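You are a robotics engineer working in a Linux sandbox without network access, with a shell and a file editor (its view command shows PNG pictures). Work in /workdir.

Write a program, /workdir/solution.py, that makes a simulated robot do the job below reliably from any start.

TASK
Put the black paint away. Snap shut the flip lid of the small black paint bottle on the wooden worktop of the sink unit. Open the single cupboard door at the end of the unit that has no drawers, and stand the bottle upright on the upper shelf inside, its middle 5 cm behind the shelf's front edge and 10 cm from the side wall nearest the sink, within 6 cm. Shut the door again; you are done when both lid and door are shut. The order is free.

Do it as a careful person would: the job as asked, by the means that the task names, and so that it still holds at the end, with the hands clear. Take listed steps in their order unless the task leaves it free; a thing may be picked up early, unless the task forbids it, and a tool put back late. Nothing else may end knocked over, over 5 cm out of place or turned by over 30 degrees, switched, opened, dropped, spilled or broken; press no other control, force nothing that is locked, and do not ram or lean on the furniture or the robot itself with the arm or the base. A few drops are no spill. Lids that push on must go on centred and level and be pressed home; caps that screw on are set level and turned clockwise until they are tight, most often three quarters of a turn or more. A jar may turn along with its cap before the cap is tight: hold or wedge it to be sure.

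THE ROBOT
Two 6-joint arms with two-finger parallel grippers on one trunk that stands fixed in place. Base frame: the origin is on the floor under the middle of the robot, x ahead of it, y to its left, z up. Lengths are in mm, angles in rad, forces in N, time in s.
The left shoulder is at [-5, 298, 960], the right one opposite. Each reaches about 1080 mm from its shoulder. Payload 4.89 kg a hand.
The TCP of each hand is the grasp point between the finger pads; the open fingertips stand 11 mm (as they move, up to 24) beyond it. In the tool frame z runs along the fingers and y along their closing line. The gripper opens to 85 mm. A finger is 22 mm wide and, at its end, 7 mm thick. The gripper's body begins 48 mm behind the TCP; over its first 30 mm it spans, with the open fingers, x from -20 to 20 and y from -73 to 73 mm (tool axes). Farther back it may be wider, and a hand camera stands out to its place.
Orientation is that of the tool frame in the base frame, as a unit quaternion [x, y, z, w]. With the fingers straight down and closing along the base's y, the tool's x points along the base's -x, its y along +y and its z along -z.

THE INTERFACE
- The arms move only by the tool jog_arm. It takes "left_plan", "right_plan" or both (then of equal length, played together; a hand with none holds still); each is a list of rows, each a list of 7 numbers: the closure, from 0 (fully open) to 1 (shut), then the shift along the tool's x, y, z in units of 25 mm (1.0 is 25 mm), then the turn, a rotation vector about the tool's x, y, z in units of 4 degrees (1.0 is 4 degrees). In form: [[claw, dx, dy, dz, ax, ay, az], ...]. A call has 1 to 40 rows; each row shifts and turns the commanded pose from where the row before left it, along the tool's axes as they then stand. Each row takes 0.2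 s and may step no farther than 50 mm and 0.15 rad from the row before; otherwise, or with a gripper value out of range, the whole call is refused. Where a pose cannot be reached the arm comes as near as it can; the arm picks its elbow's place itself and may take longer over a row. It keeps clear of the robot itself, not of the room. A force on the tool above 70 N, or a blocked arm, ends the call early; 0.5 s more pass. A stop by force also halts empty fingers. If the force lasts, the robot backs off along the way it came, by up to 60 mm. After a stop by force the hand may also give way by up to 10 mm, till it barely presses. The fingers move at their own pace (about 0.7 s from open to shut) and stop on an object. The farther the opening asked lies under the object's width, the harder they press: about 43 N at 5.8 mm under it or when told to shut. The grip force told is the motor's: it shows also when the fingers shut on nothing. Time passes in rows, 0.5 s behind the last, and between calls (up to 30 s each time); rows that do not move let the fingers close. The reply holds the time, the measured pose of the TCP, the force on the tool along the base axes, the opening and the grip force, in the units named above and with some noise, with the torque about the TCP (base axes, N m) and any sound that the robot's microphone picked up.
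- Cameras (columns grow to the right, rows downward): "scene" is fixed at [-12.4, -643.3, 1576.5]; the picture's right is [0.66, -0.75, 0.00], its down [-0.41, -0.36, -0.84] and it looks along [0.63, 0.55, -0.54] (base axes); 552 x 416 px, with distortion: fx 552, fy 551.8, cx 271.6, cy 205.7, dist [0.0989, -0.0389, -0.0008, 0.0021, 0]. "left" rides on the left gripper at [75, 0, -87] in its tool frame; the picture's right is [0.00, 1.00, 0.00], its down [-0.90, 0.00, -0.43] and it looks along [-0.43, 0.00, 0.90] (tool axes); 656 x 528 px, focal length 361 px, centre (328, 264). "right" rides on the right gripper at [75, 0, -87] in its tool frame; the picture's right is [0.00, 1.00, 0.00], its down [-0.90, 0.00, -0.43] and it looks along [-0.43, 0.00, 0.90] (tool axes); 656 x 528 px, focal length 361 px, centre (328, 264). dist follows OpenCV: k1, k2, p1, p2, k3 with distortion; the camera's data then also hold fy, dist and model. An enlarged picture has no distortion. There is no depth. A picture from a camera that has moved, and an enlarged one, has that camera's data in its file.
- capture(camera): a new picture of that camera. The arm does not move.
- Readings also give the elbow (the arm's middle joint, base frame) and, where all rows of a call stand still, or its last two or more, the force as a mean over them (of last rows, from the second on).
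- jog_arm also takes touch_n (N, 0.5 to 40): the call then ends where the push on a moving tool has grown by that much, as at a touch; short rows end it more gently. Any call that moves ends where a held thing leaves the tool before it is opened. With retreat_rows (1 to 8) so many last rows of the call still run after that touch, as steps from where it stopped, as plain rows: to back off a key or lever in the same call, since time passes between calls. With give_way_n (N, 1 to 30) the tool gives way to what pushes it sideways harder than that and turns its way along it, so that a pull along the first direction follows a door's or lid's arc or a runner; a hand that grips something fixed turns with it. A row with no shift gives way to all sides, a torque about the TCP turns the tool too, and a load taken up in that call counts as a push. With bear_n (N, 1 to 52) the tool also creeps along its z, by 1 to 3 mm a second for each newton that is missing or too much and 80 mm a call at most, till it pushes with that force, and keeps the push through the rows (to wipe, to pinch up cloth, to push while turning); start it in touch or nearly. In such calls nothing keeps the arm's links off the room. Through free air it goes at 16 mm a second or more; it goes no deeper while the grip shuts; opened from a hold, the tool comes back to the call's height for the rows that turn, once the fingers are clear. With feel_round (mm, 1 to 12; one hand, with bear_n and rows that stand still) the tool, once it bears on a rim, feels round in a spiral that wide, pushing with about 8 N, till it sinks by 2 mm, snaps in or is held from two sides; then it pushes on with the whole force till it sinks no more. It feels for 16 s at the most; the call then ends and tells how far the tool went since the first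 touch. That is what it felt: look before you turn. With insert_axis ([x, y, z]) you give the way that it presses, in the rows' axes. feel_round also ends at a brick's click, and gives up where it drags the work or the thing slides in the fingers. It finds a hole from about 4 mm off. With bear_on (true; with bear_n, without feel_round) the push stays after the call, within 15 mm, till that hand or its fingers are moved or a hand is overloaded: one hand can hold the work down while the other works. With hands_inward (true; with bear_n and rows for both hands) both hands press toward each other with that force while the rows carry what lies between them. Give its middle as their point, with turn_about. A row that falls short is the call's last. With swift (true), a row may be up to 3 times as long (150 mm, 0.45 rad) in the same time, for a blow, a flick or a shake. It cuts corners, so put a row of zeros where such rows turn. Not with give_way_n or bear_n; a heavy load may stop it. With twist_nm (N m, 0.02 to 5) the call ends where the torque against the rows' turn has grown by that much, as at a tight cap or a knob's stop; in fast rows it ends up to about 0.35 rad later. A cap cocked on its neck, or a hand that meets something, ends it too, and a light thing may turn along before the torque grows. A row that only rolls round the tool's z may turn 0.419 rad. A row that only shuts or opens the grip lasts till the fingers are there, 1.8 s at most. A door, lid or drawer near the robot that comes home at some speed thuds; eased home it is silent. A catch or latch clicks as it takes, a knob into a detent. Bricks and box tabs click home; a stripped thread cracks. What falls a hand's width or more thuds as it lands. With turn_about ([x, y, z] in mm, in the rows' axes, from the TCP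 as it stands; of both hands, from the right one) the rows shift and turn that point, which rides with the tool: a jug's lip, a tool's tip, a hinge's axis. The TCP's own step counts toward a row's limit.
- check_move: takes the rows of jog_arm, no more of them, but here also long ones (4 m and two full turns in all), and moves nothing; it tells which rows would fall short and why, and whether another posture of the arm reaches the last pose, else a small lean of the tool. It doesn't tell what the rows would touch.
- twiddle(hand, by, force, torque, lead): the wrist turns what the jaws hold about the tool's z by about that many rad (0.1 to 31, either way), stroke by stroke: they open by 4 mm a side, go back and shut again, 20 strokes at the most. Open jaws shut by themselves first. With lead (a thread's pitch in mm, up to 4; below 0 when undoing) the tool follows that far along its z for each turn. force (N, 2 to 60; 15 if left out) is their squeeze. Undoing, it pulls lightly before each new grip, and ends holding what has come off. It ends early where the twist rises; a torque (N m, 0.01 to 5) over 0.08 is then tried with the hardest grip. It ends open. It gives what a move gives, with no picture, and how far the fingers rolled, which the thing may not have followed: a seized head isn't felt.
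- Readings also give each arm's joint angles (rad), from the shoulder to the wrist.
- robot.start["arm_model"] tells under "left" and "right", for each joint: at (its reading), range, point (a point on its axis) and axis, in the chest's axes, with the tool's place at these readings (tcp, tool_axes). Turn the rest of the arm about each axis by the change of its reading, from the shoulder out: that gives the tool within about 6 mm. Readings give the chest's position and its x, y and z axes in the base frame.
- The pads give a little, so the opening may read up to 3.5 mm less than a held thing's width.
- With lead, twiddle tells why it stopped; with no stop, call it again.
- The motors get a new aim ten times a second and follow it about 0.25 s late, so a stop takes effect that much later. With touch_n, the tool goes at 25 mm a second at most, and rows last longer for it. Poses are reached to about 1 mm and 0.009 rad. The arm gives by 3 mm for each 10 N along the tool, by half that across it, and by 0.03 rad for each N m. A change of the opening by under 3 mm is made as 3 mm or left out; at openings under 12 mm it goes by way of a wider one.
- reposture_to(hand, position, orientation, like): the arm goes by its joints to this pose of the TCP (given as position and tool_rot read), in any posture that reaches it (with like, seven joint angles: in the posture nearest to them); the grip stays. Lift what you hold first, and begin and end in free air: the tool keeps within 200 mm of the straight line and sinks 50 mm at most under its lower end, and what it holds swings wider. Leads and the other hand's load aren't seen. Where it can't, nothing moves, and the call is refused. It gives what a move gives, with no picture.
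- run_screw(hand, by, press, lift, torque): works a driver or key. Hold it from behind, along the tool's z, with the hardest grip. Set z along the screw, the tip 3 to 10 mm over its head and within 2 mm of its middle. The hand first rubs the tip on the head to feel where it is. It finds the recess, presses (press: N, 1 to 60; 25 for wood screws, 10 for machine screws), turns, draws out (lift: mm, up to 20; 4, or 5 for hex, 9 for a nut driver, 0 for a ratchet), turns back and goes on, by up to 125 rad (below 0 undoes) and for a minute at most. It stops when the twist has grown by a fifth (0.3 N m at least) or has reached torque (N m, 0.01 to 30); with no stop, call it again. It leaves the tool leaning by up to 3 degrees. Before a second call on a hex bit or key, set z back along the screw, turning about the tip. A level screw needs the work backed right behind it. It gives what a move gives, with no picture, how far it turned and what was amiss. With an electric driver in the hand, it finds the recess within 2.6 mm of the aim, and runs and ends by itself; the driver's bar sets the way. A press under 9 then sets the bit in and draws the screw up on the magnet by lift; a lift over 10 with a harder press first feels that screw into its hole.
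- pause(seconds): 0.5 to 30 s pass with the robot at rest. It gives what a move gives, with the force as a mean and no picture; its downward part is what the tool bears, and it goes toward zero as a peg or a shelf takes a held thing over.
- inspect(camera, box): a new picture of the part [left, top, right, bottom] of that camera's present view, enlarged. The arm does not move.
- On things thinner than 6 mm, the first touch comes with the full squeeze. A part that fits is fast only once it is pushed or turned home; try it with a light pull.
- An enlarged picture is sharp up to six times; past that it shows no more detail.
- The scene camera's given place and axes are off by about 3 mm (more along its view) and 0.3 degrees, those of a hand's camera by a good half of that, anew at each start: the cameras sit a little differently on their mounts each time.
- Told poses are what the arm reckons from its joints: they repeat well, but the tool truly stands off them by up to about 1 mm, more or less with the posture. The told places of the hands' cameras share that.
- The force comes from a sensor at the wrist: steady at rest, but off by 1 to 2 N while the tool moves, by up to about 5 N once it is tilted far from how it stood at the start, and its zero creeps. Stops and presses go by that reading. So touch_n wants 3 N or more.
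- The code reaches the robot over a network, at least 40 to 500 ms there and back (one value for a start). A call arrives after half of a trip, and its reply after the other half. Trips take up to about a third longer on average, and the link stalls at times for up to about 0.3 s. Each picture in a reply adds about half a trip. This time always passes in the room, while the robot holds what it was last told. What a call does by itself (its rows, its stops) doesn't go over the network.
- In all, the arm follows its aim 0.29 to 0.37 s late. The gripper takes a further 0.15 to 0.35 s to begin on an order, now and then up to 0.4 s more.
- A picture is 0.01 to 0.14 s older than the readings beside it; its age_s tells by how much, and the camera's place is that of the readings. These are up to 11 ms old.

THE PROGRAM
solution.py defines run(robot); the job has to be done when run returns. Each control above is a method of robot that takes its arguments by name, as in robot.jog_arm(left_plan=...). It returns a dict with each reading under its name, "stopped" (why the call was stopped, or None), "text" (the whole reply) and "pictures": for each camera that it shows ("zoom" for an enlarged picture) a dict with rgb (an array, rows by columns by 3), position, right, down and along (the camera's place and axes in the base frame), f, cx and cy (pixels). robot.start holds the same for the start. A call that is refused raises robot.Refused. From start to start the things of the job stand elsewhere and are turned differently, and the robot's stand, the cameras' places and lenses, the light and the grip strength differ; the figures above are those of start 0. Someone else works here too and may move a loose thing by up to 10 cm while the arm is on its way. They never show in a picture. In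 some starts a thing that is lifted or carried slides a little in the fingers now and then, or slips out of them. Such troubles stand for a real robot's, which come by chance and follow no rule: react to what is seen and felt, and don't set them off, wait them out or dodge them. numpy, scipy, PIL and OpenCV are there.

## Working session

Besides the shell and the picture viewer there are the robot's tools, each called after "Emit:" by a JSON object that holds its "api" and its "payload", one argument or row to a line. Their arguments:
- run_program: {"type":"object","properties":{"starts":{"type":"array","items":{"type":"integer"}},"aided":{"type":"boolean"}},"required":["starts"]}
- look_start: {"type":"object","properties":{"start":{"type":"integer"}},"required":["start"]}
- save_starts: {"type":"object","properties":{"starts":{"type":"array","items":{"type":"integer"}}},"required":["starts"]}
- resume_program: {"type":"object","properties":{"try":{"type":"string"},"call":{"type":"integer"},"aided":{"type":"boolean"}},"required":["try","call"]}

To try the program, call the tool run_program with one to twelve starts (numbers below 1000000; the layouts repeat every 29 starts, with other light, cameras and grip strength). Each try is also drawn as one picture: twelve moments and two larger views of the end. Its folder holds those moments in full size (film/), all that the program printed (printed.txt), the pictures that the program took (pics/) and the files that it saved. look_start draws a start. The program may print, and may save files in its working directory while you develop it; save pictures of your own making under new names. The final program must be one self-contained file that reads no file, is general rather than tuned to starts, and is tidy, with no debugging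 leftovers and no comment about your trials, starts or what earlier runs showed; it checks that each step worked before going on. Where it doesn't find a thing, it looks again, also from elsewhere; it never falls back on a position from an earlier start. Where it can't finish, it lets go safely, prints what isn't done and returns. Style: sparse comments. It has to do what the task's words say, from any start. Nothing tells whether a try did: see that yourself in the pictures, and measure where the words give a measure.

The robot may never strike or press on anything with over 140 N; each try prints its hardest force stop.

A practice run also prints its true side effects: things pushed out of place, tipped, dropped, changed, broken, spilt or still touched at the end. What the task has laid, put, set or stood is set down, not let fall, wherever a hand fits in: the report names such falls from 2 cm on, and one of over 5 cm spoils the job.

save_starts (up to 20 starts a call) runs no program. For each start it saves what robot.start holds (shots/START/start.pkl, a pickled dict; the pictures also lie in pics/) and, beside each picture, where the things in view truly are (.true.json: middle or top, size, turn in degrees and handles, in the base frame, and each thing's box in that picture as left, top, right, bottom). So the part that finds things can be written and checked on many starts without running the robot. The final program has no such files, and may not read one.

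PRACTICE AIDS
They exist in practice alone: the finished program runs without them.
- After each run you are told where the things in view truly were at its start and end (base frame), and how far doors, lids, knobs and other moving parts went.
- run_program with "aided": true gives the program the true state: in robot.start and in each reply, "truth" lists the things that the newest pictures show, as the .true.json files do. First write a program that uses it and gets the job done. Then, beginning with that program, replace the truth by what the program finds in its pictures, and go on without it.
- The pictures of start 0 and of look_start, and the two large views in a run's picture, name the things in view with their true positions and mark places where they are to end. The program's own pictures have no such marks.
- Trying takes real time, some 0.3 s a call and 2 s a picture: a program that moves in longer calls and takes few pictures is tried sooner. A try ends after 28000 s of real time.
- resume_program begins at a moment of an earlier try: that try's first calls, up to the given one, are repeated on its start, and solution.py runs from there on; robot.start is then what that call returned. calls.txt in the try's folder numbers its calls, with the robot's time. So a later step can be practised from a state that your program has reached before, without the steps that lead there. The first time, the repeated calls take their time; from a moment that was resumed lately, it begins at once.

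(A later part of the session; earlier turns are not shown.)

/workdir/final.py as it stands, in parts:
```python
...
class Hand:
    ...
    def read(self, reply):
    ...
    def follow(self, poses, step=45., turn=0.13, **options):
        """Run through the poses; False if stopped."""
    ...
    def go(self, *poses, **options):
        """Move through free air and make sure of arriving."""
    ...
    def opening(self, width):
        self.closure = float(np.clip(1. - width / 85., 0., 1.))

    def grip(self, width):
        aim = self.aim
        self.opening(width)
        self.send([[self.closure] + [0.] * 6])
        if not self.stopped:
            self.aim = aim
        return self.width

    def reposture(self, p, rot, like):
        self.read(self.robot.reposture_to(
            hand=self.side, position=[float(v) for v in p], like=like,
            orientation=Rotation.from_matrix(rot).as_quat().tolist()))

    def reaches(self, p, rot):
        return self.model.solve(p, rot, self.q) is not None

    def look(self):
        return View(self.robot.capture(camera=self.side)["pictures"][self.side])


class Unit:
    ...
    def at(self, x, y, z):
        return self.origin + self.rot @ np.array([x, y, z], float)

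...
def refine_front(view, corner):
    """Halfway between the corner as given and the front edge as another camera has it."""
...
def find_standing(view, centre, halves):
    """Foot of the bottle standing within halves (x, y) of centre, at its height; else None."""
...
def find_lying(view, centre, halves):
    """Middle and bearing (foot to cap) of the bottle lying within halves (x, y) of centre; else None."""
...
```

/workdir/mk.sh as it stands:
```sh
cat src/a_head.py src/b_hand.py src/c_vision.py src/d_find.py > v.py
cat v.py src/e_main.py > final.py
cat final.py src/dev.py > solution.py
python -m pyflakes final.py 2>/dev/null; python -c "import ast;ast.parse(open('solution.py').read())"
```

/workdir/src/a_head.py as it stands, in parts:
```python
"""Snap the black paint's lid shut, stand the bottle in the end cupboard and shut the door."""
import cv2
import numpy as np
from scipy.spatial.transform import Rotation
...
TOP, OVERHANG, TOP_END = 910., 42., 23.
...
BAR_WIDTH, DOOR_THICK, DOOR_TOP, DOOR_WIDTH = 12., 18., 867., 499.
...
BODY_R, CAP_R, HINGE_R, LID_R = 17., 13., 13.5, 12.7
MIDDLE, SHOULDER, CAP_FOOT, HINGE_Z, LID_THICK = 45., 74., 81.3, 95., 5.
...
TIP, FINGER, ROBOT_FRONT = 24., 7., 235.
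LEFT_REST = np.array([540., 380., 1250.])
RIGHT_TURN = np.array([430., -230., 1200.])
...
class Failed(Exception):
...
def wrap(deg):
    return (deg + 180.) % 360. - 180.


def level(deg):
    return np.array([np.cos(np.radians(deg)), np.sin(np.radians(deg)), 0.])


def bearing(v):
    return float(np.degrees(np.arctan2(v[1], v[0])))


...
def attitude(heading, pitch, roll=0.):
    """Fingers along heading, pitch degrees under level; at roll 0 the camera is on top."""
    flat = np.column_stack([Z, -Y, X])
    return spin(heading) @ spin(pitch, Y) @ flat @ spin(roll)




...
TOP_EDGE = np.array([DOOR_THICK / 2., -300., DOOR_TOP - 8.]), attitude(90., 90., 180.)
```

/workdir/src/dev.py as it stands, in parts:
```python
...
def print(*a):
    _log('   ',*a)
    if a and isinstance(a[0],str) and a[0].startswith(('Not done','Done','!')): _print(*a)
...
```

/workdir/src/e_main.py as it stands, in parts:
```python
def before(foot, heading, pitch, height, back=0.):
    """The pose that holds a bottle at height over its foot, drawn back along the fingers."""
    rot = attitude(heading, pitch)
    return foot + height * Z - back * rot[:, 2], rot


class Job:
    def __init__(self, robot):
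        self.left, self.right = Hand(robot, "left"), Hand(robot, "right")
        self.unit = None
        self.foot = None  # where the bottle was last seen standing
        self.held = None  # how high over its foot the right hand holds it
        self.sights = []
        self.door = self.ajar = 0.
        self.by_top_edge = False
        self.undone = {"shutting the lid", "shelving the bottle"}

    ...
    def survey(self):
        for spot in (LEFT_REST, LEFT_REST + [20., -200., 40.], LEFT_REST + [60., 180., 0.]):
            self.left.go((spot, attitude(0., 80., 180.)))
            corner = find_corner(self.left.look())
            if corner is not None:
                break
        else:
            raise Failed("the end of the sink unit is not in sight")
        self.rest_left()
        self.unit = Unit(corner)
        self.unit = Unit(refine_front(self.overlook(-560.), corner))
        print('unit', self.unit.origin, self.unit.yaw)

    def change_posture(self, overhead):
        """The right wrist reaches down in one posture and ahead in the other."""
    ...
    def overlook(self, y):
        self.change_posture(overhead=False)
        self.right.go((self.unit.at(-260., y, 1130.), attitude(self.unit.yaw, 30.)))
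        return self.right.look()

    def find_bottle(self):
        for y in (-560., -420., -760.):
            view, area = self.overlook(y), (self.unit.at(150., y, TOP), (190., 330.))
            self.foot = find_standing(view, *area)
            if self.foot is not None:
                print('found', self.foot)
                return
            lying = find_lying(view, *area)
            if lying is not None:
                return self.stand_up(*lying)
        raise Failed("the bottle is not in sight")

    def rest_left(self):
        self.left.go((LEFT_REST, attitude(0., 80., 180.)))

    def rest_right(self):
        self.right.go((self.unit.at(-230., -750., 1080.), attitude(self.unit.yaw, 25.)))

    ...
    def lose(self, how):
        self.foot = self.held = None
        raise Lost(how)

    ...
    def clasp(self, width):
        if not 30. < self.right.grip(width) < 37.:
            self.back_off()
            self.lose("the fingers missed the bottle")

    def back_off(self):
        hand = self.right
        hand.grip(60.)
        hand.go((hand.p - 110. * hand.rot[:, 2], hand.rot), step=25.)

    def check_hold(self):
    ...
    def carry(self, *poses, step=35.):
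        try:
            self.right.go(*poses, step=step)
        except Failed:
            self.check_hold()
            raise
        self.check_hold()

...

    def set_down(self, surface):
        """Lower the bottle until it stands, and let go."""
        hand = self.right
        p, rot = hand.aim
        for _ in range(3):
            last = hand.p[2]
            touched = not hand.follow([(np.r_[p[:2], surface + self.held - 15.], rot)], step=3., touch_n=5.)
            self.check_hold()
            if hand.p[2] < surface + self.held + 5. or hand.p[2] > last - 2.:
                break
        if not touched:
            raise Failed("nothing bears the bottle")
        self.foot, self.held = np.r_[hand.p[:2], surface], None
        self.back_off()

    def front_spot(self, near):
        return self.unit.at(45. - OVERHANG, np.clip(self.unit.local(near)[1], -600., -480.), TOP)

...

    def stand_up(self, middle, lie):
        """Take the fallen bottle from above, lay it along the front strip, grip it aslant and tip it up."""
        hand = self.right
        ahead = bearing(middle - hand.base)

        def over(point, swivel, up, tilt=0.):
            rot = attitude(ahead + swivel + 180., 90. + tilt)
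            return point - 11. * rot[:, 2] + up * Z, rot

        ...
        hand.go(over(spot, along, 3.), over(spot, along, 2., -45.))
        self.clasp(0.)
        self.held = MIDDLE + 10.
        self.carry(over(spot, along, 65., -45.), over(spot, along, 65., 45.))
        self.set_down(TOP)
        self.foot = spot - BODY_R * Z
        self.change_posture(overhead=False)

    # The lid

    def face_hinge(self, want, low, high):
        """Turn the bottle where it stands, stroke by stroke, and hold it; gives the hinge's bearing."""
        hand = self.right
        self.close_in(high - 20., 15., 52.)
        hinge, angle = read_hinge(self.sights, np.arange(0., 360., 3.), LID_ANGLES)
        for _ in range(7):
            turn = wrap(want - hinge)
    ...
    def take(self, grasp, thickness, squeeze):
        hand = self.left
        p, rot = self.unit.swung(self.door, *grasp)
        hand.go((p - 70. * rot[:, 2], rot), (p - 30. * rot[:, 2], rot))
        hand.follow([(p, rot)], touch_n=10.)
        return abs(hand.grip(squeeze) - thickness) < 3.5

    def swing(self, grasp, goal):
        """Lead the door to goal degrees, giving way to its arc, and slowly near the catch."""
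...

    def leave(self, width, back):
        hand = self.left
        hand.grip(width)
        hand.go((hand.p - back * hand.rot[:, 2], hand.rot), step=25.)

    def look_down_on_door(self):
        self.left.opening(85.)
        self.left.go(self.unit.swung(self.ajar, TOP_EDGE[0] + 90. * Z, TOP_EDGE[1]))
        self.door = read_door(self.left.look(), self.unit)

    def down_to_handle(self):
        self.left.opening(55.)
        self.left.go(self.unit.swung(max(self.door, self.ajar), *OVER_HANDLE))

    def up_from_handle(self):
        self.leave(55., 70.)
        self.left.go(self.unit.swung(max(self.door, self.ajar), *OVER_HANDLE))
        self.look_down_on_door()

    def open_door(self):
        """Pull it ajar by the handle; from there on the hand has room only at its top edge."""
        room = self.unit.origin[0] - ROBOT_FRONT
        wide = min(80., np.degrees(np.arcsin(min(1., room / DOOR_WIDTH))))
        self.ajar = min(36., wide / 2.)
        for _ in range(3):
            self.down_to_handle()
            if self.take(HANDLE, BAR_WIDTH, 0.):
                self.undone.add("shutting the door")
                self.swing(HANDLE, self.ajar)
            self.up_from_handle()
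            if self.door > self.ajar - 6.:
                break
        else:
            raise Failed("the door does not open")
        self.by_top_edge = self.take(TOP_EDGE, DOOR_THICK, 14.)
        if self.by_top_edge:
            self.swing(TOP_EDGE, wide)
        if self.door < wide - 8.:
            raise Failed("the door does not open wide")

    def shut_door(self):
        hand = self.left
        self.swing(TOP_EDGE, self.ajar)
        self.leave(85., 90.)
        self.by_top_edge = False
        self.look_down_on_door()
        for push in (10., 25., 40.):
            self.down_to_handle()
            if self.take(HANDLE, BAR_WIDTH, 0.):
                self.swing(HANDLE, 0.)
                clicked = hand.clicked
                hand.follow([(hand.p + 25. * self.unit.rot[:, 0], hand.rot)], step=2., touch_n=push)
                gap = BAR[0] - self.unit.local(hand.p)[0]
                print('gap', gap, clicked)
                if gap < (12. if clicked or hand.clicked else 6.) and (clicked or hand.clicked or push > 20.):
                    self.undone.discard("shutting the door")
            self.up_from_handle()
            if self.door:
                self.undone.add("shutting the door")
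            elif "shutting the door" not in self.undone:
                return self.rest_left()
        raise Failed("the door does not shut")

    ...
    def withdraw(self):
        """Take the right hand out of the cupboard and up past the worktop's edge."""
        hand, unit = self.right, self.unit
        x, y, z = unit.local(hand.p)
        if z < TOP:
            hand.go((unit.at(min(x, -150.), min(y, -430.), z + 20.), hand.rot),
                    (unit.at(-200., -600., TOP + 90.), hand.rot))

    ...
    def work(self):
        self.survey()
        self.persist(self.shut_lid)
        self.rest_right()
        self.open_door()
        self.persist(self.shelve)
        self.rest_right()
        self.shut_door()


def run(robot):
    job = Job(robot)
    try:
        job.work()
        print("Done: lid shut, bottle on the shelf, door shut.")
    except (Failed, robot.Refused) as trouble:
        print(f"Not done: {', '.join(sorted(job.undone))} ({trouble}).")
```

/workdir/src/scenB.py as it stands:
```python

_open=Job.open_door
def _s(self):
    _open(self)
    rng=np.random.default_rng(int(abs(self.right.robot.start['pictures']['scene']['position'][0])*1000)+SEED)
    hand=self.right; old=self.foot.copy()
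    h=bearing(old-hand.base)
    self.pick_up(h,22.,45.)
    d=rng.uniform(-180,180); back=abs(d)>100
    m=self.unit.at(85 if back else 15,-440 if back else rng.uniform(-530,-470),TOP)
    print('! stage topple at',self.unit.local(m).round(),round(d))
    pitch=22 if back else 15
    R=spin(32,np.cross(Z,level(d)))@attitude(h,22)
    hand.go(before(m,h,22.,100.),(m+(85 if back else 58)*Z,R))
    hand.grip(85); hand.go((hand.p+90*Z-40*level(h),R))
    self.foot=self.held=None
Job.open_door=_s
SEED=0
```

```bash
cd /workdir && ls runs | tail -20; ls runs/013_start5 runs/013_start5/pics; for s in 2 3 5; do echo == $s; cat runs/013_start$s/log.txt | cut -c1-200 | tail -70; done
```

```text
010_start65
011_start0
011_start11
011_start12
011_start15
011_start16
011_start2
011_start3
011_start5
012_start0
012_start11
012_start12
012_start2
012_start3
012_start5
013_start0
013_start12
013_start2
013_start3
013_start5
runs/013_start5:
calls.txt
film
film.png
log.pkl
log.txt
pics
printed.txt
solution.py

runs/013_start5/pics:
000_left.json
000_left.png
000_right.json
000_right.png
000_scene.json
000_scene.png
002_left.json
002_left.png
008_right.json
008_right.png
010_right.json
010_right.png
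014_right.json
014_right.png
016_right.json
016_right.png
022_right.json
022_right.png
027_right.json
027_right.png
034_right.json
034_right.png
053_left.json
053_left.png
061_right.json
061_right.png
063_right.json
063_right.png
074_right.json
074_right.png
081_right.json
081_right.png
087_right.json
087_right.png
093_right.json
093_right.png
098_right.json
098_right.png
105_right.json
105_right.png
110_right.json
110_right.png
116_right.json
116_right.png
122_right.json
122_right.png
127_right.json
127_right.png
== 2
#18 grip face_hinge r 24.3 [797.6, -151.1, 962.3] F [-0.7, 0.3, 0.0] w 65.6 0.1 
#19 face_hinge shut_lid r 27.2 [797.2, -151.8, 962.4] F [-1.5, -0.5, -0.9] w 65.6 0.1 
#20 grip clasp r 29.5 [798.3, -151.1, 962.7] F [-1.4, -0.6, -0.8] w 32.6 14.2 
#21 pic7 right face_hinge shut_lid 
    lid [148. 110.] 0.42
#22 fold_lid shut_lid l 34.4 [743.2, -117.6, 1042.3] F [1.4, -0.7, -0.8] w 0.0 23.3 
#23 fold_lid shut_lid l 35.4 [745.4, -117.1, 1044.5] F [1.0, -0.8, -0.8] w 0.0 23.4 
#24 fold_lid shut_lid l 39.4 [805.0, -154.9, 1040.9] F [1.5, -0.5, -0.6] w 0.0 22.9 
#25 fold_lid shut_lid l 43.1 [805.5, -155.2, 1031.5] F [2.2, -0.7, 27.3] w 0.0 23.1 heard: click 
#26 fold_lid shut_lid l 45.0 [661.1, -66.3, 1094.6] F [1.3, -0.5, -0.5] w 0.0 23.4 
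#27 pic8 right shut_lid persist 
    lid [148.   0.] 0.53
    clicked True
#28 grip back_off r 46.5 [798.1, -151.0, 962.7] F [-1.6, -0.6, -0.8] w 60.5 0.1 
#29 back_off shut_lid r 48.2 [727.9, -229.5, 991.9] F [-1.1, -0.7, -1.0] w 60.5 0.0 
#30 rest_right work r 50.4 [535.6, -391.5, 1079.5] F [-0.8, -0.6, -0.2] w 60.5 0.1 
#31 down_to_handle open_door l 53.6 [442.9, 96.4, 979.6] F [1.5, -0.3, 0.1] w 54.7 0.1 
#32 down_to_handle open_door l 54.5 [443.1, 95.6, 978.6] F [1.4, -0.4, -0.3] w 54.7 0.0 
#33 take open_door l 57.3 [709.1, -106.7, 750.4] F [1.8, -1.5, -3.0] w 54.7 0.0 
#34 take open_door l 59.3 [730.2, -105.9, 728.2] F [1.5, -1.6, -3.2] w 54.7 0.0 
#35 grip take l 61.0 [730.0, -106.9, 727.9] F [1.3, -4.8, -2.9] w 11.5 30.7 
#36 swing open_door l 66.6 [463.2, 5.0, 728.3] F [2.2, -4.0, 0.6] w 11.5 30.2 
    door 36.05443097919351
#37 grip leave l 68.2 [464.2, 6.0, 727.7] F [3.2, -1.5, -1.5] w 54.7 0.0 
#38 leave up_from_handle l 69.5 [428.7, 33.5, 780.1] F [3.3, -1.8, -1.4] w 54.7 0.0 
#39 up_from_handle open_door l 71.5 [443.1, 96.1, 978.5] F [1.3, -0.6, -0.7] w 54.7 0.0 
#40 look_down_on_door up_from_handle l 74.9 [599.6, 109.9, 948.5] F [0.2, -0.3, -0.2] w 84.8 0.1 
#41 pic9 left look_down_on_door up_from_handle 
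    doorseen 36.00000000000003 0.38183954
#42 take open_door l 76.2 [598.1, 110.5, 889.2] F [0.6, 0.0, -0.1] w 84.8 0.1 
#43 take open_door l 78.1 [598.0, 110.8, 858.8] F [0.1, -0.1, 0.2] w 84.8 0.1 
#44 grip take l 79.9 [598.0, 110.8, 858.9] F [0.4, -0.2, 0.3] w 17.9 18.5 
#45 swing open_door l 83.9 [474.9, 297.1, 858.7] F [-2.5, -0.6, 0.4] w 17.9 18.6 
    door 79.88673596469084
#46 close_in pick_up r 86.0 [709.0, -184.3, 1041.5] F [-0.6, -0.7, 0.2] w 85.1 0.1 
#47 pic10 right close_in pick_up 
    seen [ 797.2 -150.5  910. ]
#48 close_in pick_up r 87.5 [740.6, -171.4, 985.1] F [-1.0, -0.7, -0.2] w 85.1 0.1 
#49 pic11 right close_in pick_up 
    seen [ 797.2 -150.9  910. ]
#50 close_in pick_up r 89.1 [797.4, -150.6, 954.3] F [-0.9, -0.5, -0.6] w 85.1 0.0 
#51 grip clasp r 91.0 [797.1, -150.7, 954.4] F [-1.2, -0.7, -0.4] w 31.7 31.4 
#52 carry pick_up r 92.4 [796.7, -150.9, 995.4] F [-0.8, -0.4, -1.7] w 31.7 30.5 
    ! stage topple at [  15. -505.  910.] -48
#53 _s work r 94.4 [782.7, -147.7, 967.8] F [-1.0, -0.7, -1.2] w 31.7 31.0 
#54 grip _s r 96.1 [782.4, -147.6, 968.0] F [-1.0, -0.7, -0.3] w 85.1 0.0 
#55 _s work r 97.5 [744.9, -160.9, 1057.4] F [-0.9, -0.9, -0.6] w 85.1 0.1 
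#56 overlook find_bottle r 99.6 [506.2, -201.7, 1130.2] F [-0.2, -0.4, -0.4] w 85.1 0.0 
#57 pic12 right overlook find_bottle 
    lying (array([ 800.6, -162.4,  927. ]), np.float64(321.0)) 0.5052978992462158
#58 change_posture stand_up r 102.1 [429.9, -229.8, 1199.3] F [-0.5, -0.8, -0.1] w 85.1 0.1 
#59 reposture change_posture r 106.9 [429.4, -230.2, 1260.1] F [-0.5, -0.5, -0.1] w 85.1 0.0 
#60 stand_up find_bottle r 111.5 [800.8, -162.8, 1006.9] F [-0.4, -0.5, 0.4] w 85.1 0.1 
#61 pic13 right stand_up find_bottle 
    lying (array([ 806.6, -163.9,  927. ]), np.float64(315.0)) 0.5770998597145081
#62 stand_up find_bottle r 113.5 [806.6, -164.1, 978.0] F [0.2, -0.4, 0.5] w 62.4 0.0 
#63 stand_up find_bottle r 116.1 [806.0, -164.1, 938.6] F [0.0, -0.2, 0.4] w 62.4 0.1 
#64 grip clasp r 118.3 [806.1, -164.5, 938.7] F [-0.1, -0.1, 0.3] w 33.3 30.2 
#65 carry stand_up r 120.7 [770.2, -163.8, 968.2] F [0.1, -0.4, -0.9] w 33.3 30.1 
#66 stand_up find_bottle r 123.5 [771.0, -164.3, 943.0] F [-0.2, -0.5, 0.6] w 33.3 30.4 stopped in row 11 (right hand): the force on the tool changed by as much as 
#67 grip stand_up r 124.9 [771.0, -164.2, 943.1] F [-0.1, -0.1, -0.1] w 42.2 0.2 
#68 stand_up find_bottle r 127.4 [769.6, -171.6, 937.4] F [-1.0, -0.6, -0.6] w 42.2 0.0 
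#69 grip clasp r 129.6 [769.7, -171.7, 937.6] F [-0.6, -0.4, -0.3] w 33.3 30.7 
#70 carry stand_up r 133.4 [771.3, -155.7, 999.7] F [0.1, 0.2, -0.5] w 33.3 30.8 
#71 set_down stand_up r 136.9 [770.8, -155.5, 964.0] F [0.2, 0.2, 1.2] w 33.3 30.8 stopped in row 15 (right hand): the force on the tool changed by as much as 
#72 grip check_hold r 137.9 [770.8, -155.5, 964.0] F [0.0, 0.3, 0.8] w 33.3 31.1 
#73 grip back_off r 139.5 [770.8, -155.5, 964.0] F [-0.2, 0.1, 0.8] w 60.5 0.0 
#74 back_off set_down r 141.3 [770.5, -91.3, 1028.5] F [0.1, -0.1, 0.5] w 60.5 0.1 right hand out of reach, approached as far as the arm can: row 5 (row 5: jo 
#75 back_off set_down r 142.3 [769.0, -90.0, 1031.0] F [0.0, 0.2, 0.5] w 60.5 0.1 right hand out of reach, approached as far as the arm can: row 1 (row 1: jo 
    Not done: shelving the bottle, shutting the door (the right hand does not get to [ 771.  -78. 1042.]).
== 3
    found [ 771.  -164.7  910. ]
#9 close_in face_hinge r 14.2 [679.2, -214.0, 1037.4] F [1.1, -1.2, -0.1] w 85.2 0.1 
#10 pic4 right close_in face_hinge 
    seen [ 769. -165.  910.]
#11 close_in face_hinge r 16.0 [714.1, -193.8, 983.1] F [2.0, -2.2, -0.3] w 85.2 0.1 
#12 pic5 right close_in face_hinge 
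    seen [ 769.  -165.5  910. ]
#13 close_in face_hinge r 17.9 [768.9, -165.5, 962.0] F [2.5, -2.3, -0.3] w 85.2 0.0 
    lid [180. 110.] 0.4
#14 face_hinge shut_lid r 19.5 [768.4, -165.9, 963.2] F [2.6, -0.7, 0.4] w 85.2 0.1 
#15 grip clasp r 21.4 [768.4, -166.0, 963.0] F [2.7, -1.1, 0.5] w 32.9 14.4 
#16 face_hinge shut_lid r 23.9 [769.2, -165.2, 963.1] F [1.6, -3.9, 1.2] w 32.9 14.1 
#17 pic6 right face_hinge shut_lid 
    lid [131.6 110. ] 0.25
#18 grip face_hinge r 25.7 [769.2, -165.3, 961.8] F [1.4, -2.9, -0.9] w 65.2 0.1 
#19 face_hinge shut_lid r 27.9 [768.9, -165.3, 960.1] F [2.8, -0.9, 0.1] w 65.2 0.2 
#20 face_hinge shut_lid r 29.0 [768.8, -165.2, 962.1] F [2.7, -1.1, 0.1] w 65.2 0.1 
#21 grip clasp r 31.3 [768.8, -165.2, 962.1] F [2.8, -1.1, 0.2] w 32.4 12.0 
#22 pic7 right face_hinge shut_lid 
    lid [137.6 110. ] 0.5
#23 fold_lid shut_lid l 36.9 [721.7, -121.6, 1042.3] F [0.2, 0.9, 0.4] w 0.0 25.9 
#24 fold_lid shut_lid l 38.0 [722.2, -122.6, 1044.1] F [0.6, 1.1, 0.0] w 0.0 26.0 
#25 fold_lid shut_lid l 42.0 [774.7, -169.8, 1041.8] F [0.1, 1.1, 0.0] w 0.0 26.1 
#26 fold_lid shut_lid l 45.9 [774.6, -170.5, 1031.7] F [3.2, -0.9, 31.3] w 0.0 25.4 heard: click 
#27 fold_lid shut_lid l 48.6 [650.1, -56.5, 1093.1] F [0.3, 0.7, 0.2] w 0.0 26.4 
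#28 pic8 right shut_lid persist 
    lid [137.6   0. ] 0.47
    clicked True
#29 grip back_off r 50.7 [769.4, -166.2, 962.1] F [2.3, -0.9, 0.5] w 60.8 0.0 
#30 back_off shut_lid r 52.5 [698.9, -246.5, 991.4] F [3.1, -0.4, 0.3] w 60.8 0.1 
#31 rest_right work r 55.0 [541.0, -295.8, 1078.9] F [1.6, -2.1, -0.9] w 60.8 0.0 
#32 down_to_handle open_door l 58.4 [443.7, 191.1, 978.9] F [-0.1, 0.3, 0.3] w 54.8 0.0 
#33 take open_door l 62.2 [712.8, -5.0, 750.0] F [-0.3, 1.0, 0.5] w 54.8 0.0 
#34 take open_door l 63.2 [711.7, -9.1, 751.0] F [0.0, 1.4, 0.6] w 54.8 0.1 
#35 take open_door l 65.3 [731.2, -8.4, 728.2] F [-0.1, 1.3, 0.5] w 54.8 0.1 
#36 grip take l 67.0 [731.0, -6.5, 728.3] F [-1.1, 7.5, 1.4] w 11.5 31.9 
#37 swing open_door l 72.7 [466.6, 102.7, 728.2] F [4.1, 5.3, 0.8] w 11.5 32.0 
    door 35.99186283903157
#38 grip leave l 74.8 [466.5, 102.7, 728.1] F [0.1, 1.1, 0.9] w 55.6 0.1 
#39 leave up_from_handle l 76.3 [429.1, 128.1, 782.2] F [0.4, 1.7, 1.1] w 55.6 0.1 
#40 up_from_handle open_door l 79.0 [445.5, 190.1, 977.5] F [0.3, 1.1, 0.5] w 55.6 0.0 
#41 up_from_handle open_door l 81.0 [443.0, 191.6, 978.6] F [0.2, 0.7, -0.3] w 55.6 0.0 
#42 look_down_on_door up_from_handle l 84.4 [599.3, 206.1, 948.6] F [-0.2, 0.4, -0.2] w 85.2 0.0 
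#43 pic9 left look_down_on_door up_from_handle 
    doorseen 35.60000000000002 0.390401
#44 take open_door l 86.1 [600.4, 206.5, 888.8] F [0.7, 0.5, -0.1] w 85.2 0.0 
#45 take open_door l 88.1 [599.3, 206.1, 859.3] F [0.2, 0.7, 0.1] w 85.2 0.1 
#46 grip take l 90.2 [599.5, 206.3, 859.3] F [0.4, 0.7, 0.0] w 18.0 19.6 
#47 swing open_door l 94.2 [472.7, 393.0, 859.1] F [-4.4, -0.8, 0.9] w 18.0 18.9 
    door 79.94683041711448
#48 close_in pick_up r 95.9 [678.1, -196.3, 1042.2] F [0.6, -1.9, -1.3] w 85.2 0.0 
#49 pic10 right close_in pick_up 
    seen [ 770.2 -165.   910. ]
#50 close_in pick_up r 97.8 [713.8, -186.5, 984.9] F [1.6, -2.3, -0.9] w 85.2 0.0 
#51 pic11 right close_in pick_up 
    seen [ 769. -165.  910.]
#52 close_in pick_up r 99.8 [768.9, -165.1, 954.3] F [1.3, -1.9, -0.7] w 85.2 0.0 
#53 grip clasp r 101.8 [769.3, -166.1, 954.7] F [1.1, -1.9, -0.7] w 32.4 31.9 
#54 carry pick_up r 103.3 [768.9, -165.1, 995.3] F [1.4, -2.2, -2.1] w 32.4 31.7 
    ! stage topple at [  85. -440.  910.] -155
#55 _s work r 106.2 [854.8, 15.8, 995.2] F [3.4, -2.5, -0.3] w 32.4 32.7 
#56 grip _s r 108.2 [854.3, 15.5, 994.5] F [3.3, -2.5, 0.3] w 84.8 0.1 
#57 _s work r 109.7 [815.6, 1.7, 1084.7] F [3.4, -2.3, -0.1] w 84.8 0.1 
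#58 overlook find_bottle r 112.2 [510.8, -105.2, 1130.9] F [1.2, -2.3, -1.0] w 84.8 0.2 
#59 pic12 right overlook find_bottle 
    lying (array([835. ,   7.8, 927. ]), np.float64(203.0)) 0.7062170505523682
#60 change_posture stand_up r 115.2 [429.3, -229.0, 1200.4] F [1.2, -1.9, -1.5] w 84.8 0.1 
#61 reposture change_posture r 120.0 [429.5, -230.1, 1259.7] F [-0.1, 0.6, 0.1] w 84.8 0.1 
#62 stand_up find_bottle r 127.9 [798.7, -10.2, 1066.3] F [-0.2, -0.1, -0.2] w 84.8 0.1 right hand out of reach, approached as far as the arm can: row 35 (row 35:  
    Not done: shelving the bottle, shutting the door (the right hand does not get to [ 835.    8. 1008.]).
== 5
#50 close_in pick_up r 86.7 [681.1, -91.4, 985.4] F [0.6, -1.8, -0.9] w 85.1 0.0 
#51 pic11 right close_in pick_up 
    seen [733.4 -63.2 910. ]
#52 close_in pick_up r 88.2 [733.6, -62.8, 953.9] F [0.4, -1.7, -1.3] w 85.1 0.0 
#53 grip clasp r 90.7 [733.1, -63.0, 954.3] F [0.5, -1.7, -1.2] w 32.3 43.8 
#54 carry pick_up r 92.0 [733.5, -64.0, 995.0] F [0.9, -1.7, -2.5] w 32.3 44.0 
    ! stage topple at [  15. -474.  910.] -9
#55 _s work r 94.0 [733.0, -68.0, 968.5] F [0.6, -1.0, -1.7] w 32.3 43.6 
#56 grip _s r 95.7 [732.8, -68.0, 968.9] F [0.7, -0.3, -0.6] w 85.1 0.0 
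#57 _s work r 97.0 [697.0, -86.4, 1058.9] F [0.5, -1.1, -1.0] w 85.1 0.1 
#58 overlook find_bottle r 99.1 [458.4, -154.4, 1130.3] F [0.4, -1.3, -0.7] w 85.1 0.2 
#59 pic12 right overlook find_bottle 
    lying (array([730.9, -61.9, 927. ]), np.float64(184.0)) 0.3506356179714203
#60 change_posture stand_up r 101.6 [429.9, -229.3, 1200.1] F [0.4, -1.6, -0.7] w 85.1 0.1 
#61 reposture change_posture r 106.3 [429.8, -229.9, 1260.5] F [0.0, 0.0, -0.4] w 85.1 0.0 
#62 stand_up find_bottle r 113.6 [731.5, -61.0, 1009.4] F [0.3, -0.3, 0.3] w 85.1 0.1 
#63 stand_up find_bottle r 114.5 [730.6, -62.4, 1008.1] F [0.4, 0.0, 0.2] w 85.1 0.0 
#64 pic13 right stand_up find_bottle 
    lying (array([766.5, -60.4, 927. ]), np.float64(2.0)) 0.51329505443573
    ! the fallen bottle has rolled on
#65 change_posture overlook r 117.9 [430.0, -227.9, 1200.6] F [0.0, 0.3, -0.1] w 85.1 0.1 
#66 change_posture overlook r 118.8 [430.3, -228.8, 1199.7] F [-0.2, 0.1, -0.1] w 85.1 0.1 
#67 reposture change_posture r 124.0 [429.8, -229.8, 1200.5] F [0.8, -1.6, -0.9] w 85.1 0.1 
#68 overlook find_bottle r 125.3 [457.5, -153.3, 1129.3] F [0.9, -2.1, -1.4] w 85.1 0.0 
#69 pic14 right overlook find_bottle 
    lying (array([709.1, -55.6, 927. ]), np.float64(343.0)) 0.3609496057033539
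#70 change_posture stand_up r 127.8 [430.2, -230.9, 1200.3] F [0.5, -1.9, -1.1] w 85.1 0.2 
#71 reposture change_posture r 132.5 [429.4, -229.9, 1259.9] F [-0.4, -0.2, -0.3] w 85.1 0.1 
#72 stand_up find_bottle r 136.8 [710.6, -56.5, 1008.0] F [0.3, 0.0, 0.4] w 85.1 0.1 
#73 stand_up find_bottle r 137.7 [708.8, -55.0, 1007.9] F [0.0, 0.1, 0.1] w 85.1 0.0 
#74 pic15 right stand_up find_bottle 
    lying None 0.33
    ! the fallen bottle has rolled on
#75 change_posture overlook r 140.9 [431.1, -230.8, 1199.9] F [0.3, -0.3, 0.0] w 85.1 0.0 
#76 reposture change_posture r 145.6 [430.0, -229.6, 1200.2] F [1.0, -1.5, -0.9] w 85.1 0.1 
#77 overlook find_bottle r 147.8 [457.5, -154.6, 1129.7] F [0.6, -1.9, -0.9] w 85.1 0.1 
#78 pic16 right overlook find_bottle 
    lying (array([723.8, -83.7, 927. ]), np.float64(67.0)) 0.35615086555480957
#79 change_posture stand_up r 151.1 [430.1, -230.3, 1200.0] F [0.6, -1.4, -1.0] w 85.1 0.0 
#80 reposture change_posture r 155.8 [430.7, -229.7, 1260.3] F [-0.2, 0.1, 0.0] w 85.1 0.1 
#81 stand_up find_bottle r 159.7 [725.3, -83.9, 1009.5] F [-0.3, 0.1, -0.2] w 85.1 0.1 
#82 stand_up find_bottle r 160.6 [723.8, -84.5, 1008.1] F [0.1, 0.0, 0.1] w 85.1 0.1 
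#83 pic17 right stand_up find_bottle 
    lying (array([759. , -58.2, 927. ]), np.float64(180.0)) 0.38799118995666504
    ! the fallen bottle has rolled on
#84 change_posture overlook r 163.6 [429.7, -229.1, 1199.9] F [0.2, 0.4, -0.2] w 85.1 0.0 
#85 reposture change_posture r 169.2 [430.8, -229.9, 1199.6] F [0.3, -1.8, -0.8] w 85.1 0.2 
#86 overlook find_bottle r 170.5 [457.7, -153.4, 1130.4] F [1.0, -1.9, -0.8] w 85.1 0.0 
#87 pic18 right overlook find_bottle 
    lying (array([726.4, -83.7, 927. ]), np.float64(75.0)) 0.3691277503967285
#88 change_posture stand_up r 172.8 [429.7, -230.3, 1200.1] F [0.3, -1.9, -0.6] w 85.1 0.0 
#89 reposture change_posture r 177.5 [430.3, -229.8, 1260.4] F [0.0, 0.3, 0.0] w 85.1 0.1 
#90 stand_up find_bottle r 182.6 [727.2, -85.6, 1009.2] F [0.6, 0.3, 0.0] w 85.1 0.1 
#91 stand_up find_bottle r 183.5 [726.6, -83.5, 1008.2] F [0.5, 0.2, 0.1] w 85.1 0.0 
#92 pic19 right stand_up find_bottle 
    lying (array([759.4, -57.4, 927. ]), np.float64(182.0)) 0.40434595942497253
    ! the fallen bottle has rolled on
#93 change_posture overlook r 186.8 [428.9, -227.6, 1200.0] F [1.0, 0.1, -0.7] w 85.1 0.2 
#94 change_posture overlook r 187.6 [430.1, -230.4, 1199.7] F [0.3, -0.2, -0.2] w 85.1 0.2 
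#95 reposture change_posture r 192.5 [430.0, -230.8, 1200.2] F [1.0, -1.8, -0.8] w 85.1 0.1 
#96 overlook find_bottle r 193.8 [457.9, -153.3, 1130.0] F [1.0, -1.7, -1.6] w 85.1 0.0 
#97 pic20 right overlook find_bottle 
    lying (array([731.6, -61.6, 927. ]), np.float64(184.0)) 0.36249640583992004
#98 change_posture stand_up r 196.3 [430.1, -230.2, 1200.4] F [1.0, -2.1, -1.3] w 85.1 0.1 
#99 reposture change_posture r 201.0 [429.9, -230.9, 1260.2] F [0.3, 0.4, 0.0] w 85.1 0.1 
#100 stand_up find_bottle r 208.3 [731.0, -61.2, 1007.4] F [0.3, 0.2, 0.3] w 85.1 0.0 
#101 pic21 right stand_up find_bottle 
    lying (array([766.5, -60.1, 927. ]), np.float64(1.0)) 0.5276163816452026
    ! the fallen bottle has rolled on
    Not done: shelving the bottle, shutting the door (the bottle keeps getting away).
```

```bash
cd /workdir && ls runs/013_start5/pics | tail -30; cat mont.py; cat runs/013_start5/calls.txt | sed -n 55,66p; cat runs/013_start5/printed.txt | tail -30
```

```text
027_right.json
027_right.png
034_right.json
034_right.png
053_left.json
053_left.png
061_right.json
061_right.png
063_right.json
063_right.png
074_right.json
074_right.png
081_right.json
081_right.png
087_right.json
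087_right.png
093_right.json
093_right.png
098_right.json
098_right.png
105_right.json
105_right.png
110_right.json
110_right.png
116_right.json
116_right.png
122_right.json
122_right.png
127_right.json
127_right.png
import sys
from PIL import Image, ImageDraw
out=sys.argv[1]; cols=int(sys.argv[2]); w=int(sys.argv[3]); fs=sys.argv[4:]
h=int(w*0.805)
W=Image.new('RGB',(cols*w,((len(fs)+cols-1)//cols)*h))
for i,f in enumerate(fs):
    im=Image.open(f).convert('RGB'); s=min(w/im.width,h/im.height); im=im.resize((int(im.width*s),int(im.height*s)),Image.LANCZOS)
    ImageDraw.Draw(im).text((3,3),f.replace('runs/','').replace('pics/',''),fill=(255,255,0))
    W.paste(im,((i%cols)*w,(i//cols)*h))
W.save(out)
55 94.0 s jog_arm
56 95.7 s jog_arm
57 97.0 s jog_arm
58 99.1 s jog_arm
59 99.1 s capture
60 101.6 s jog_arm
61 106.3 s reposture_to
62 113.6 s jog_arm
63 114.5 s jog_arm
64 114.6 s capture
65 117.9 s jog_arm
66 118.8 s jog_arm
! stage topple at [  15. -474.  910.] -9
! the fallen bottle has rolled on
! the fallen bottle has rolled on
! the fallen bottle has rolled on
! the fallen bottle has rolled on
! the fallen bottle has rolled on
Not done: shelving the bottle, shutting the door (the bottle keeps getting away).
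```

```bash
cd /workdir && P=runs/013_start5/pics; python mont.py /tmp/m.png 2 656 $P/074_right.png $P/081_right.png $P/093_right.png $P/105_right.png
```

```text
(no output)
```

View /tmp/m.png

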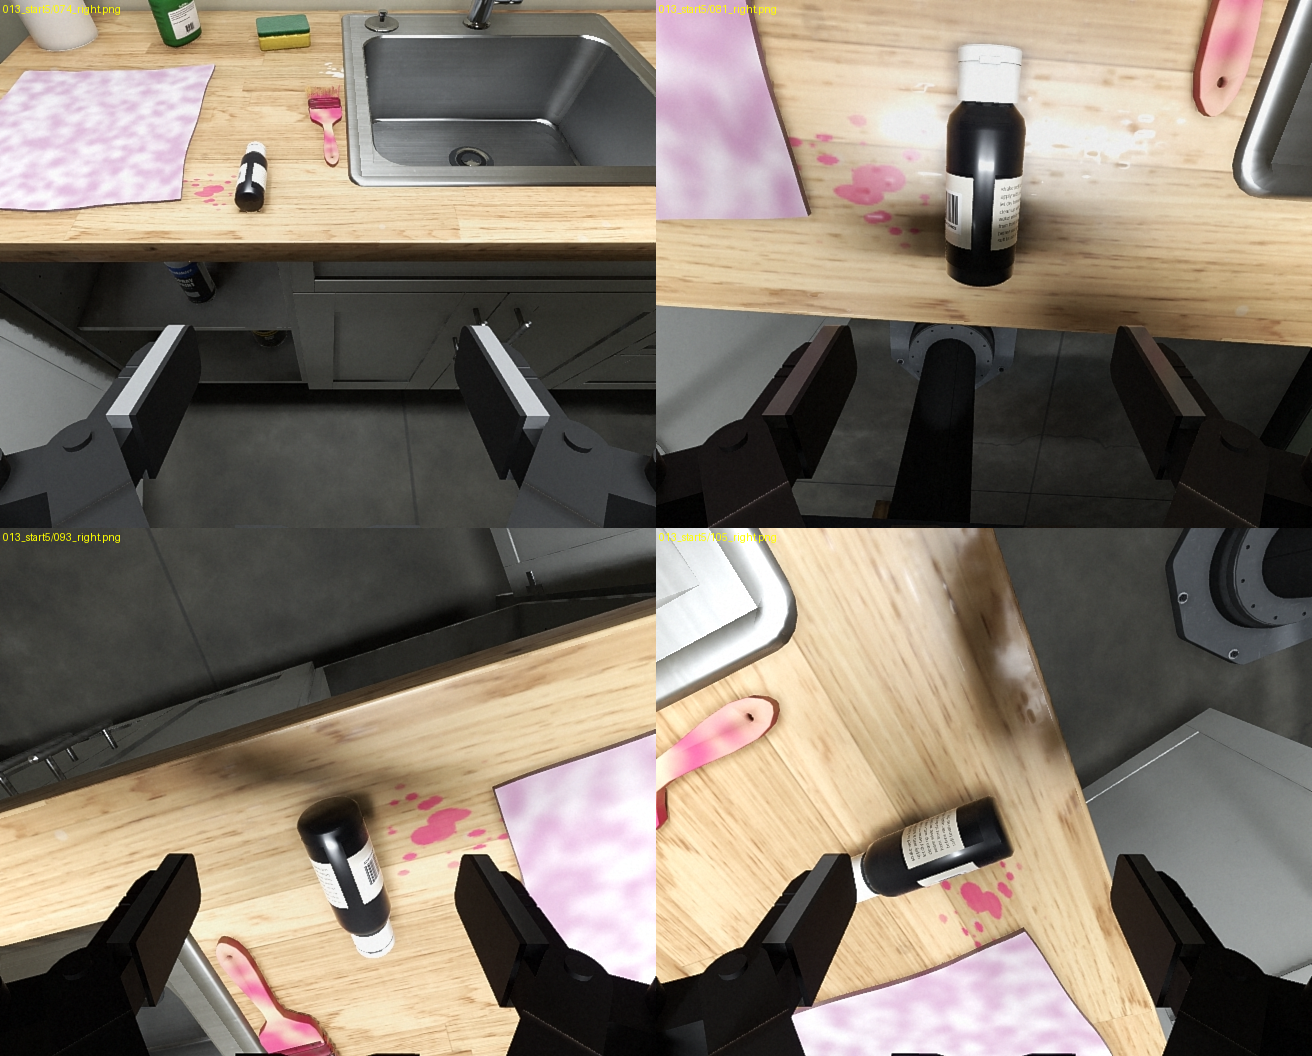

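```bash
cd /workdir && cp -r src src_bak_013 && python - <<'EOF'
import re
p='src/e_main.py'; s=open(p).read()

s=s.replace('''        self.sights = []
        self.door = self.ajar = 0.
''','''        self.sights = []
        self.lookouts = itertools.cycle(LOOKOUTS)
        self.door = self.ajar = 0.
''')
s=s.replace("refine_front(self.overlook(-560.), corner)","refine_front(self.overlook(LOOKOUTS[0]), corner)")
a=s.index("    def find_bottle(self):"); b=s.index("    def rest_left(self):")
s=s[:a]+'''    def find_bottle(self):
        """Each look is from another side than the one before."""
        for y in itertools.islice(self.lookouts, len(LOOKOUTS)):
            view, area = self.overlook(y), (self.unit.at(150., y, TOP), (190., 330.))
            self.foot = find_standing(view, *area)
            if self.foot is not None:
                print('found', self.foot)
                return
            lying = find_lying(view, *area)
            if lying is not None:
                return self.stand_up(lying[0])
        raise Failed("the bottle is not in sight")

'''+s[b:]

a=s.index("    def stand_up(self"); b=s.index("    # The lid")
s=s[:a]+'''    def stand_up(self, middle):
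        """Take the fallen bottle from above, lay it along the front strip, grip it aslant and tip it up."""
        hand = self.right
        ahead = bearing(middle - hand.base)

        def over(point, swivel, up, tilt=0.):
            rot = attitude(ahead + swivel + 180., 90. + tilt)
            return point - 11. * rot[:, 2] + up * Z, rot

        def sighted(half):
            lying = find_lying(hand.look(), middle - BODY_R * Z, (half, half))
            if lying is None:
                self.lose("the fallen bottle is not where it seemed to be")
            return lying

        self.change_posture(overhead=True)
        short = self.front_spot(middle) - 60. * level(ahead) + BODY_R * Z
        hand.go(over(short, 0., 170.))
        middle, lie = sighted(84.)
        swivel = np.clip(wrap(lie - ahead), -170., 170.)
        hand.go(over(short, swivel / 2., 150.), over(short, swivel, 130.))
        tilts = [deg for deg in (0., 15., -15., 30., -30.) if hand.reaches(*over(middle, swivel, 70., deg))]
        if not tilts:
            raise Failed("the fallen bottle is out of reach")
        tilt = tilts[0]
        hand.go(over(middle, swivel, 70., tilt))
        middle, lie = sighted(36.)
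        askew = wrap(lie - ahead - swivel)
        if abs(askew) > 40.:
            self.lose("the fallen bottle does not lie as it seemed to")
        swivel = np.clip(swivel + askew, -170., 170.)
        hand.opening(62.)
        hand.go(over(middle, swivel, 40., tilt))
        hand.follow([over(middle, swivel, 0., tilt)], step=5., touch_n=6.)
        self.clasp(0.)

        spot = self.front_spot(middle) + BODY_R * Z
        along = self.unit.yaw + np.copysign(90., swivel) - ahead
        self.carry(over(middle, swivel, 30., tilt), over(spot, along, 30., tilt))
        hand.follow([over(spot, along, -3., tilt)], step=3., touch_n=5.)
        hand.grip(42.)
        hand.go(over(spot, along, 3., tilt), over(spot, along, 2., -45.))
        self.clasp(0.)
        self.carry(over(spot, along, 65., -45.), over(spot, along, 65., 45.))
        self.held = MIDDLE + 10.
        self.set_down(TOP, back=30.)
        hand.go(over(spot, along, 140., 25.), over(short, along, 170.), over(short, 0., 170.))
        self.change_posture(overhead=False)

'''+s[b:]

s=s.replace('''    def back_off(self):
        hand = self.right
        hand.grip(60.)
        hand.go((hand.p - 110. * hand.rot[:, 2], hand.rot), step=25.)
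''','''    def back_off(self, back=110.):
        self.right.let_go(60., back)
''')
s=s.replace("def set_down(self, surface):","def set_down(self, surface, back=110.):")
s=s.replace('''        self.foot, self.held = np.r_[hand.p[:2], surface], None
        self.back_off()''','''        self.foot, self.held = np.r_[hand.p[:2], surface], None
        self.back_off(back)''')
a=s.index("    def leave(self"); b=s.index("    def look_down_on_door")
s=s[:a]+s[b:]
s=s.replace("self.leave(55., 70.)","self.left.let_go(55., 70.)")
s=s.replace("self.leave(85., 90.)","hand.let_go(85., 90.)")

s=s.replace('''        self.by_top_edge = self.take(TOP_EDGE, DOOR_THICK, 14.)
        if self.by_top_edge:
            self.swing(TOP_EDGE, wide)
        if self.door < wide - 8.:
            raise Failed("the door does not open wide")
''','''        for _ in range(3):
            self.by_top_edge = self.take(TOP_EDGE, DOOR_THICK, 14.)
            if self.by_top_edge:
                self.swing(TOP_EDGE, wide)
                if self.door > wide - 8. and self.left.width > DOOR_THICK - 2.:
                    return
            self.leave_top_edge()
        raise Failed("the door does not open wide")
''')
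s=s.replace('''        self.swing(TOP_EDGE, self.ajar)
        hand.let_go(85., 90.)
        self.by_top_edge = False
        self.look_down_on_door()
''','''        self.swing(TOP_EDGE, self.ajar)
        self.leave_top_edge()
''')
s=s.replace('''    def down_to_handle(self):''','''    def leave_top_edge(self):
        self.by_top_edge = False
        self.left.let_go(85., 90.)
        self.look_down_on_door()

    def down_to_handle(self):''')

s=s.replace('''        self.rest_right()
        self.shut_door()


def run(robot):
    job = Job(robot)
    try:
        job.work()
        print("Done: lid shut, bottle on the shelf, door shut.")
    except (Failed, robot.Refused) as trouble:
        print(f"Not done: {', '.join(sorted(job.undone))} ({trouble}).")
''','''        self.rest_right()
        self.shut_door()

    def free_right(self):
        """Stand a held bottle on the worktop, and draw the hand back."""
        hand = self.right
        if self.held is not None:
            self.withdraw()
            self.carry((np.r_[hand.p[:2], max(hand.p[2], TOP + 130.)], hand.rot))
            spot = self.front_spot(hand.p)
            self.carry((spot + 130. * Z, hand.aim[1]), (spot + (self.held + 40.) * Z, hand.aim[1]))
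            self.set_down(TOP)
        elif hand.width < 50.:
            if hand.q[4] > 0.:
                hand.follow([(np.r_[hand.p[:2], TOP + BODY_R], hand.rot)], step=3., touch_n=5.)
            self.back_off()
        self.withdraw()

    def free_left(self):
        if self.by_top_edge and self.right.p[2] > TOP:
            self.rest_right()
            self.shut_door()

    def wind_up(self, troubles):
        if self.unit is None:
            return
        for step in (self.free_right, self.free_left):
            with contextlib.suppress(*troubles):
                step()
        if self.left.width < 50.:
            with contextlib.suppress(*troubles):
                self.left.let_go(55., 70.)


def run(robot):
    job, troubles = Job(robot), (Failed, robot.Refused)
    try:
        job.work()
        print("Done: lid shut, bottle on the shelf, door shut.")
    except troubles as trouble:
        job.wind_up(troubles)
        print(f"Not done: {', '.join(sorted(job.undone))} ({trouble}).")
''')
open(p,'w').write(s)

p='src/b_hand.py'; s=open(p).read()
s=s.replace('''    def reposture(self''','''    def let_go(self, width, back):
        self.grip(width)
        self.go((self.p - back * self.rot[:, 2], self.rot), step=25.)

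    def reposture(self''')
open(p,'w').write(s)

p='src/a_head.py'; s=open(p).read()
s=s.replace("import cv2\n","import contextlib\nimport itertools\n\nimport cv2\n")
s=s.replace("LEFT_REST =","LOOKOUTS = -560., -420., -760.\nLEFT_REST =")
open(p,'w').write(s)
EOF
sh mk.sh; cat final.py src/dev.py src/scenB.py > solution.py; grep -n "leave(" final.py
```

```text
(no output)
```

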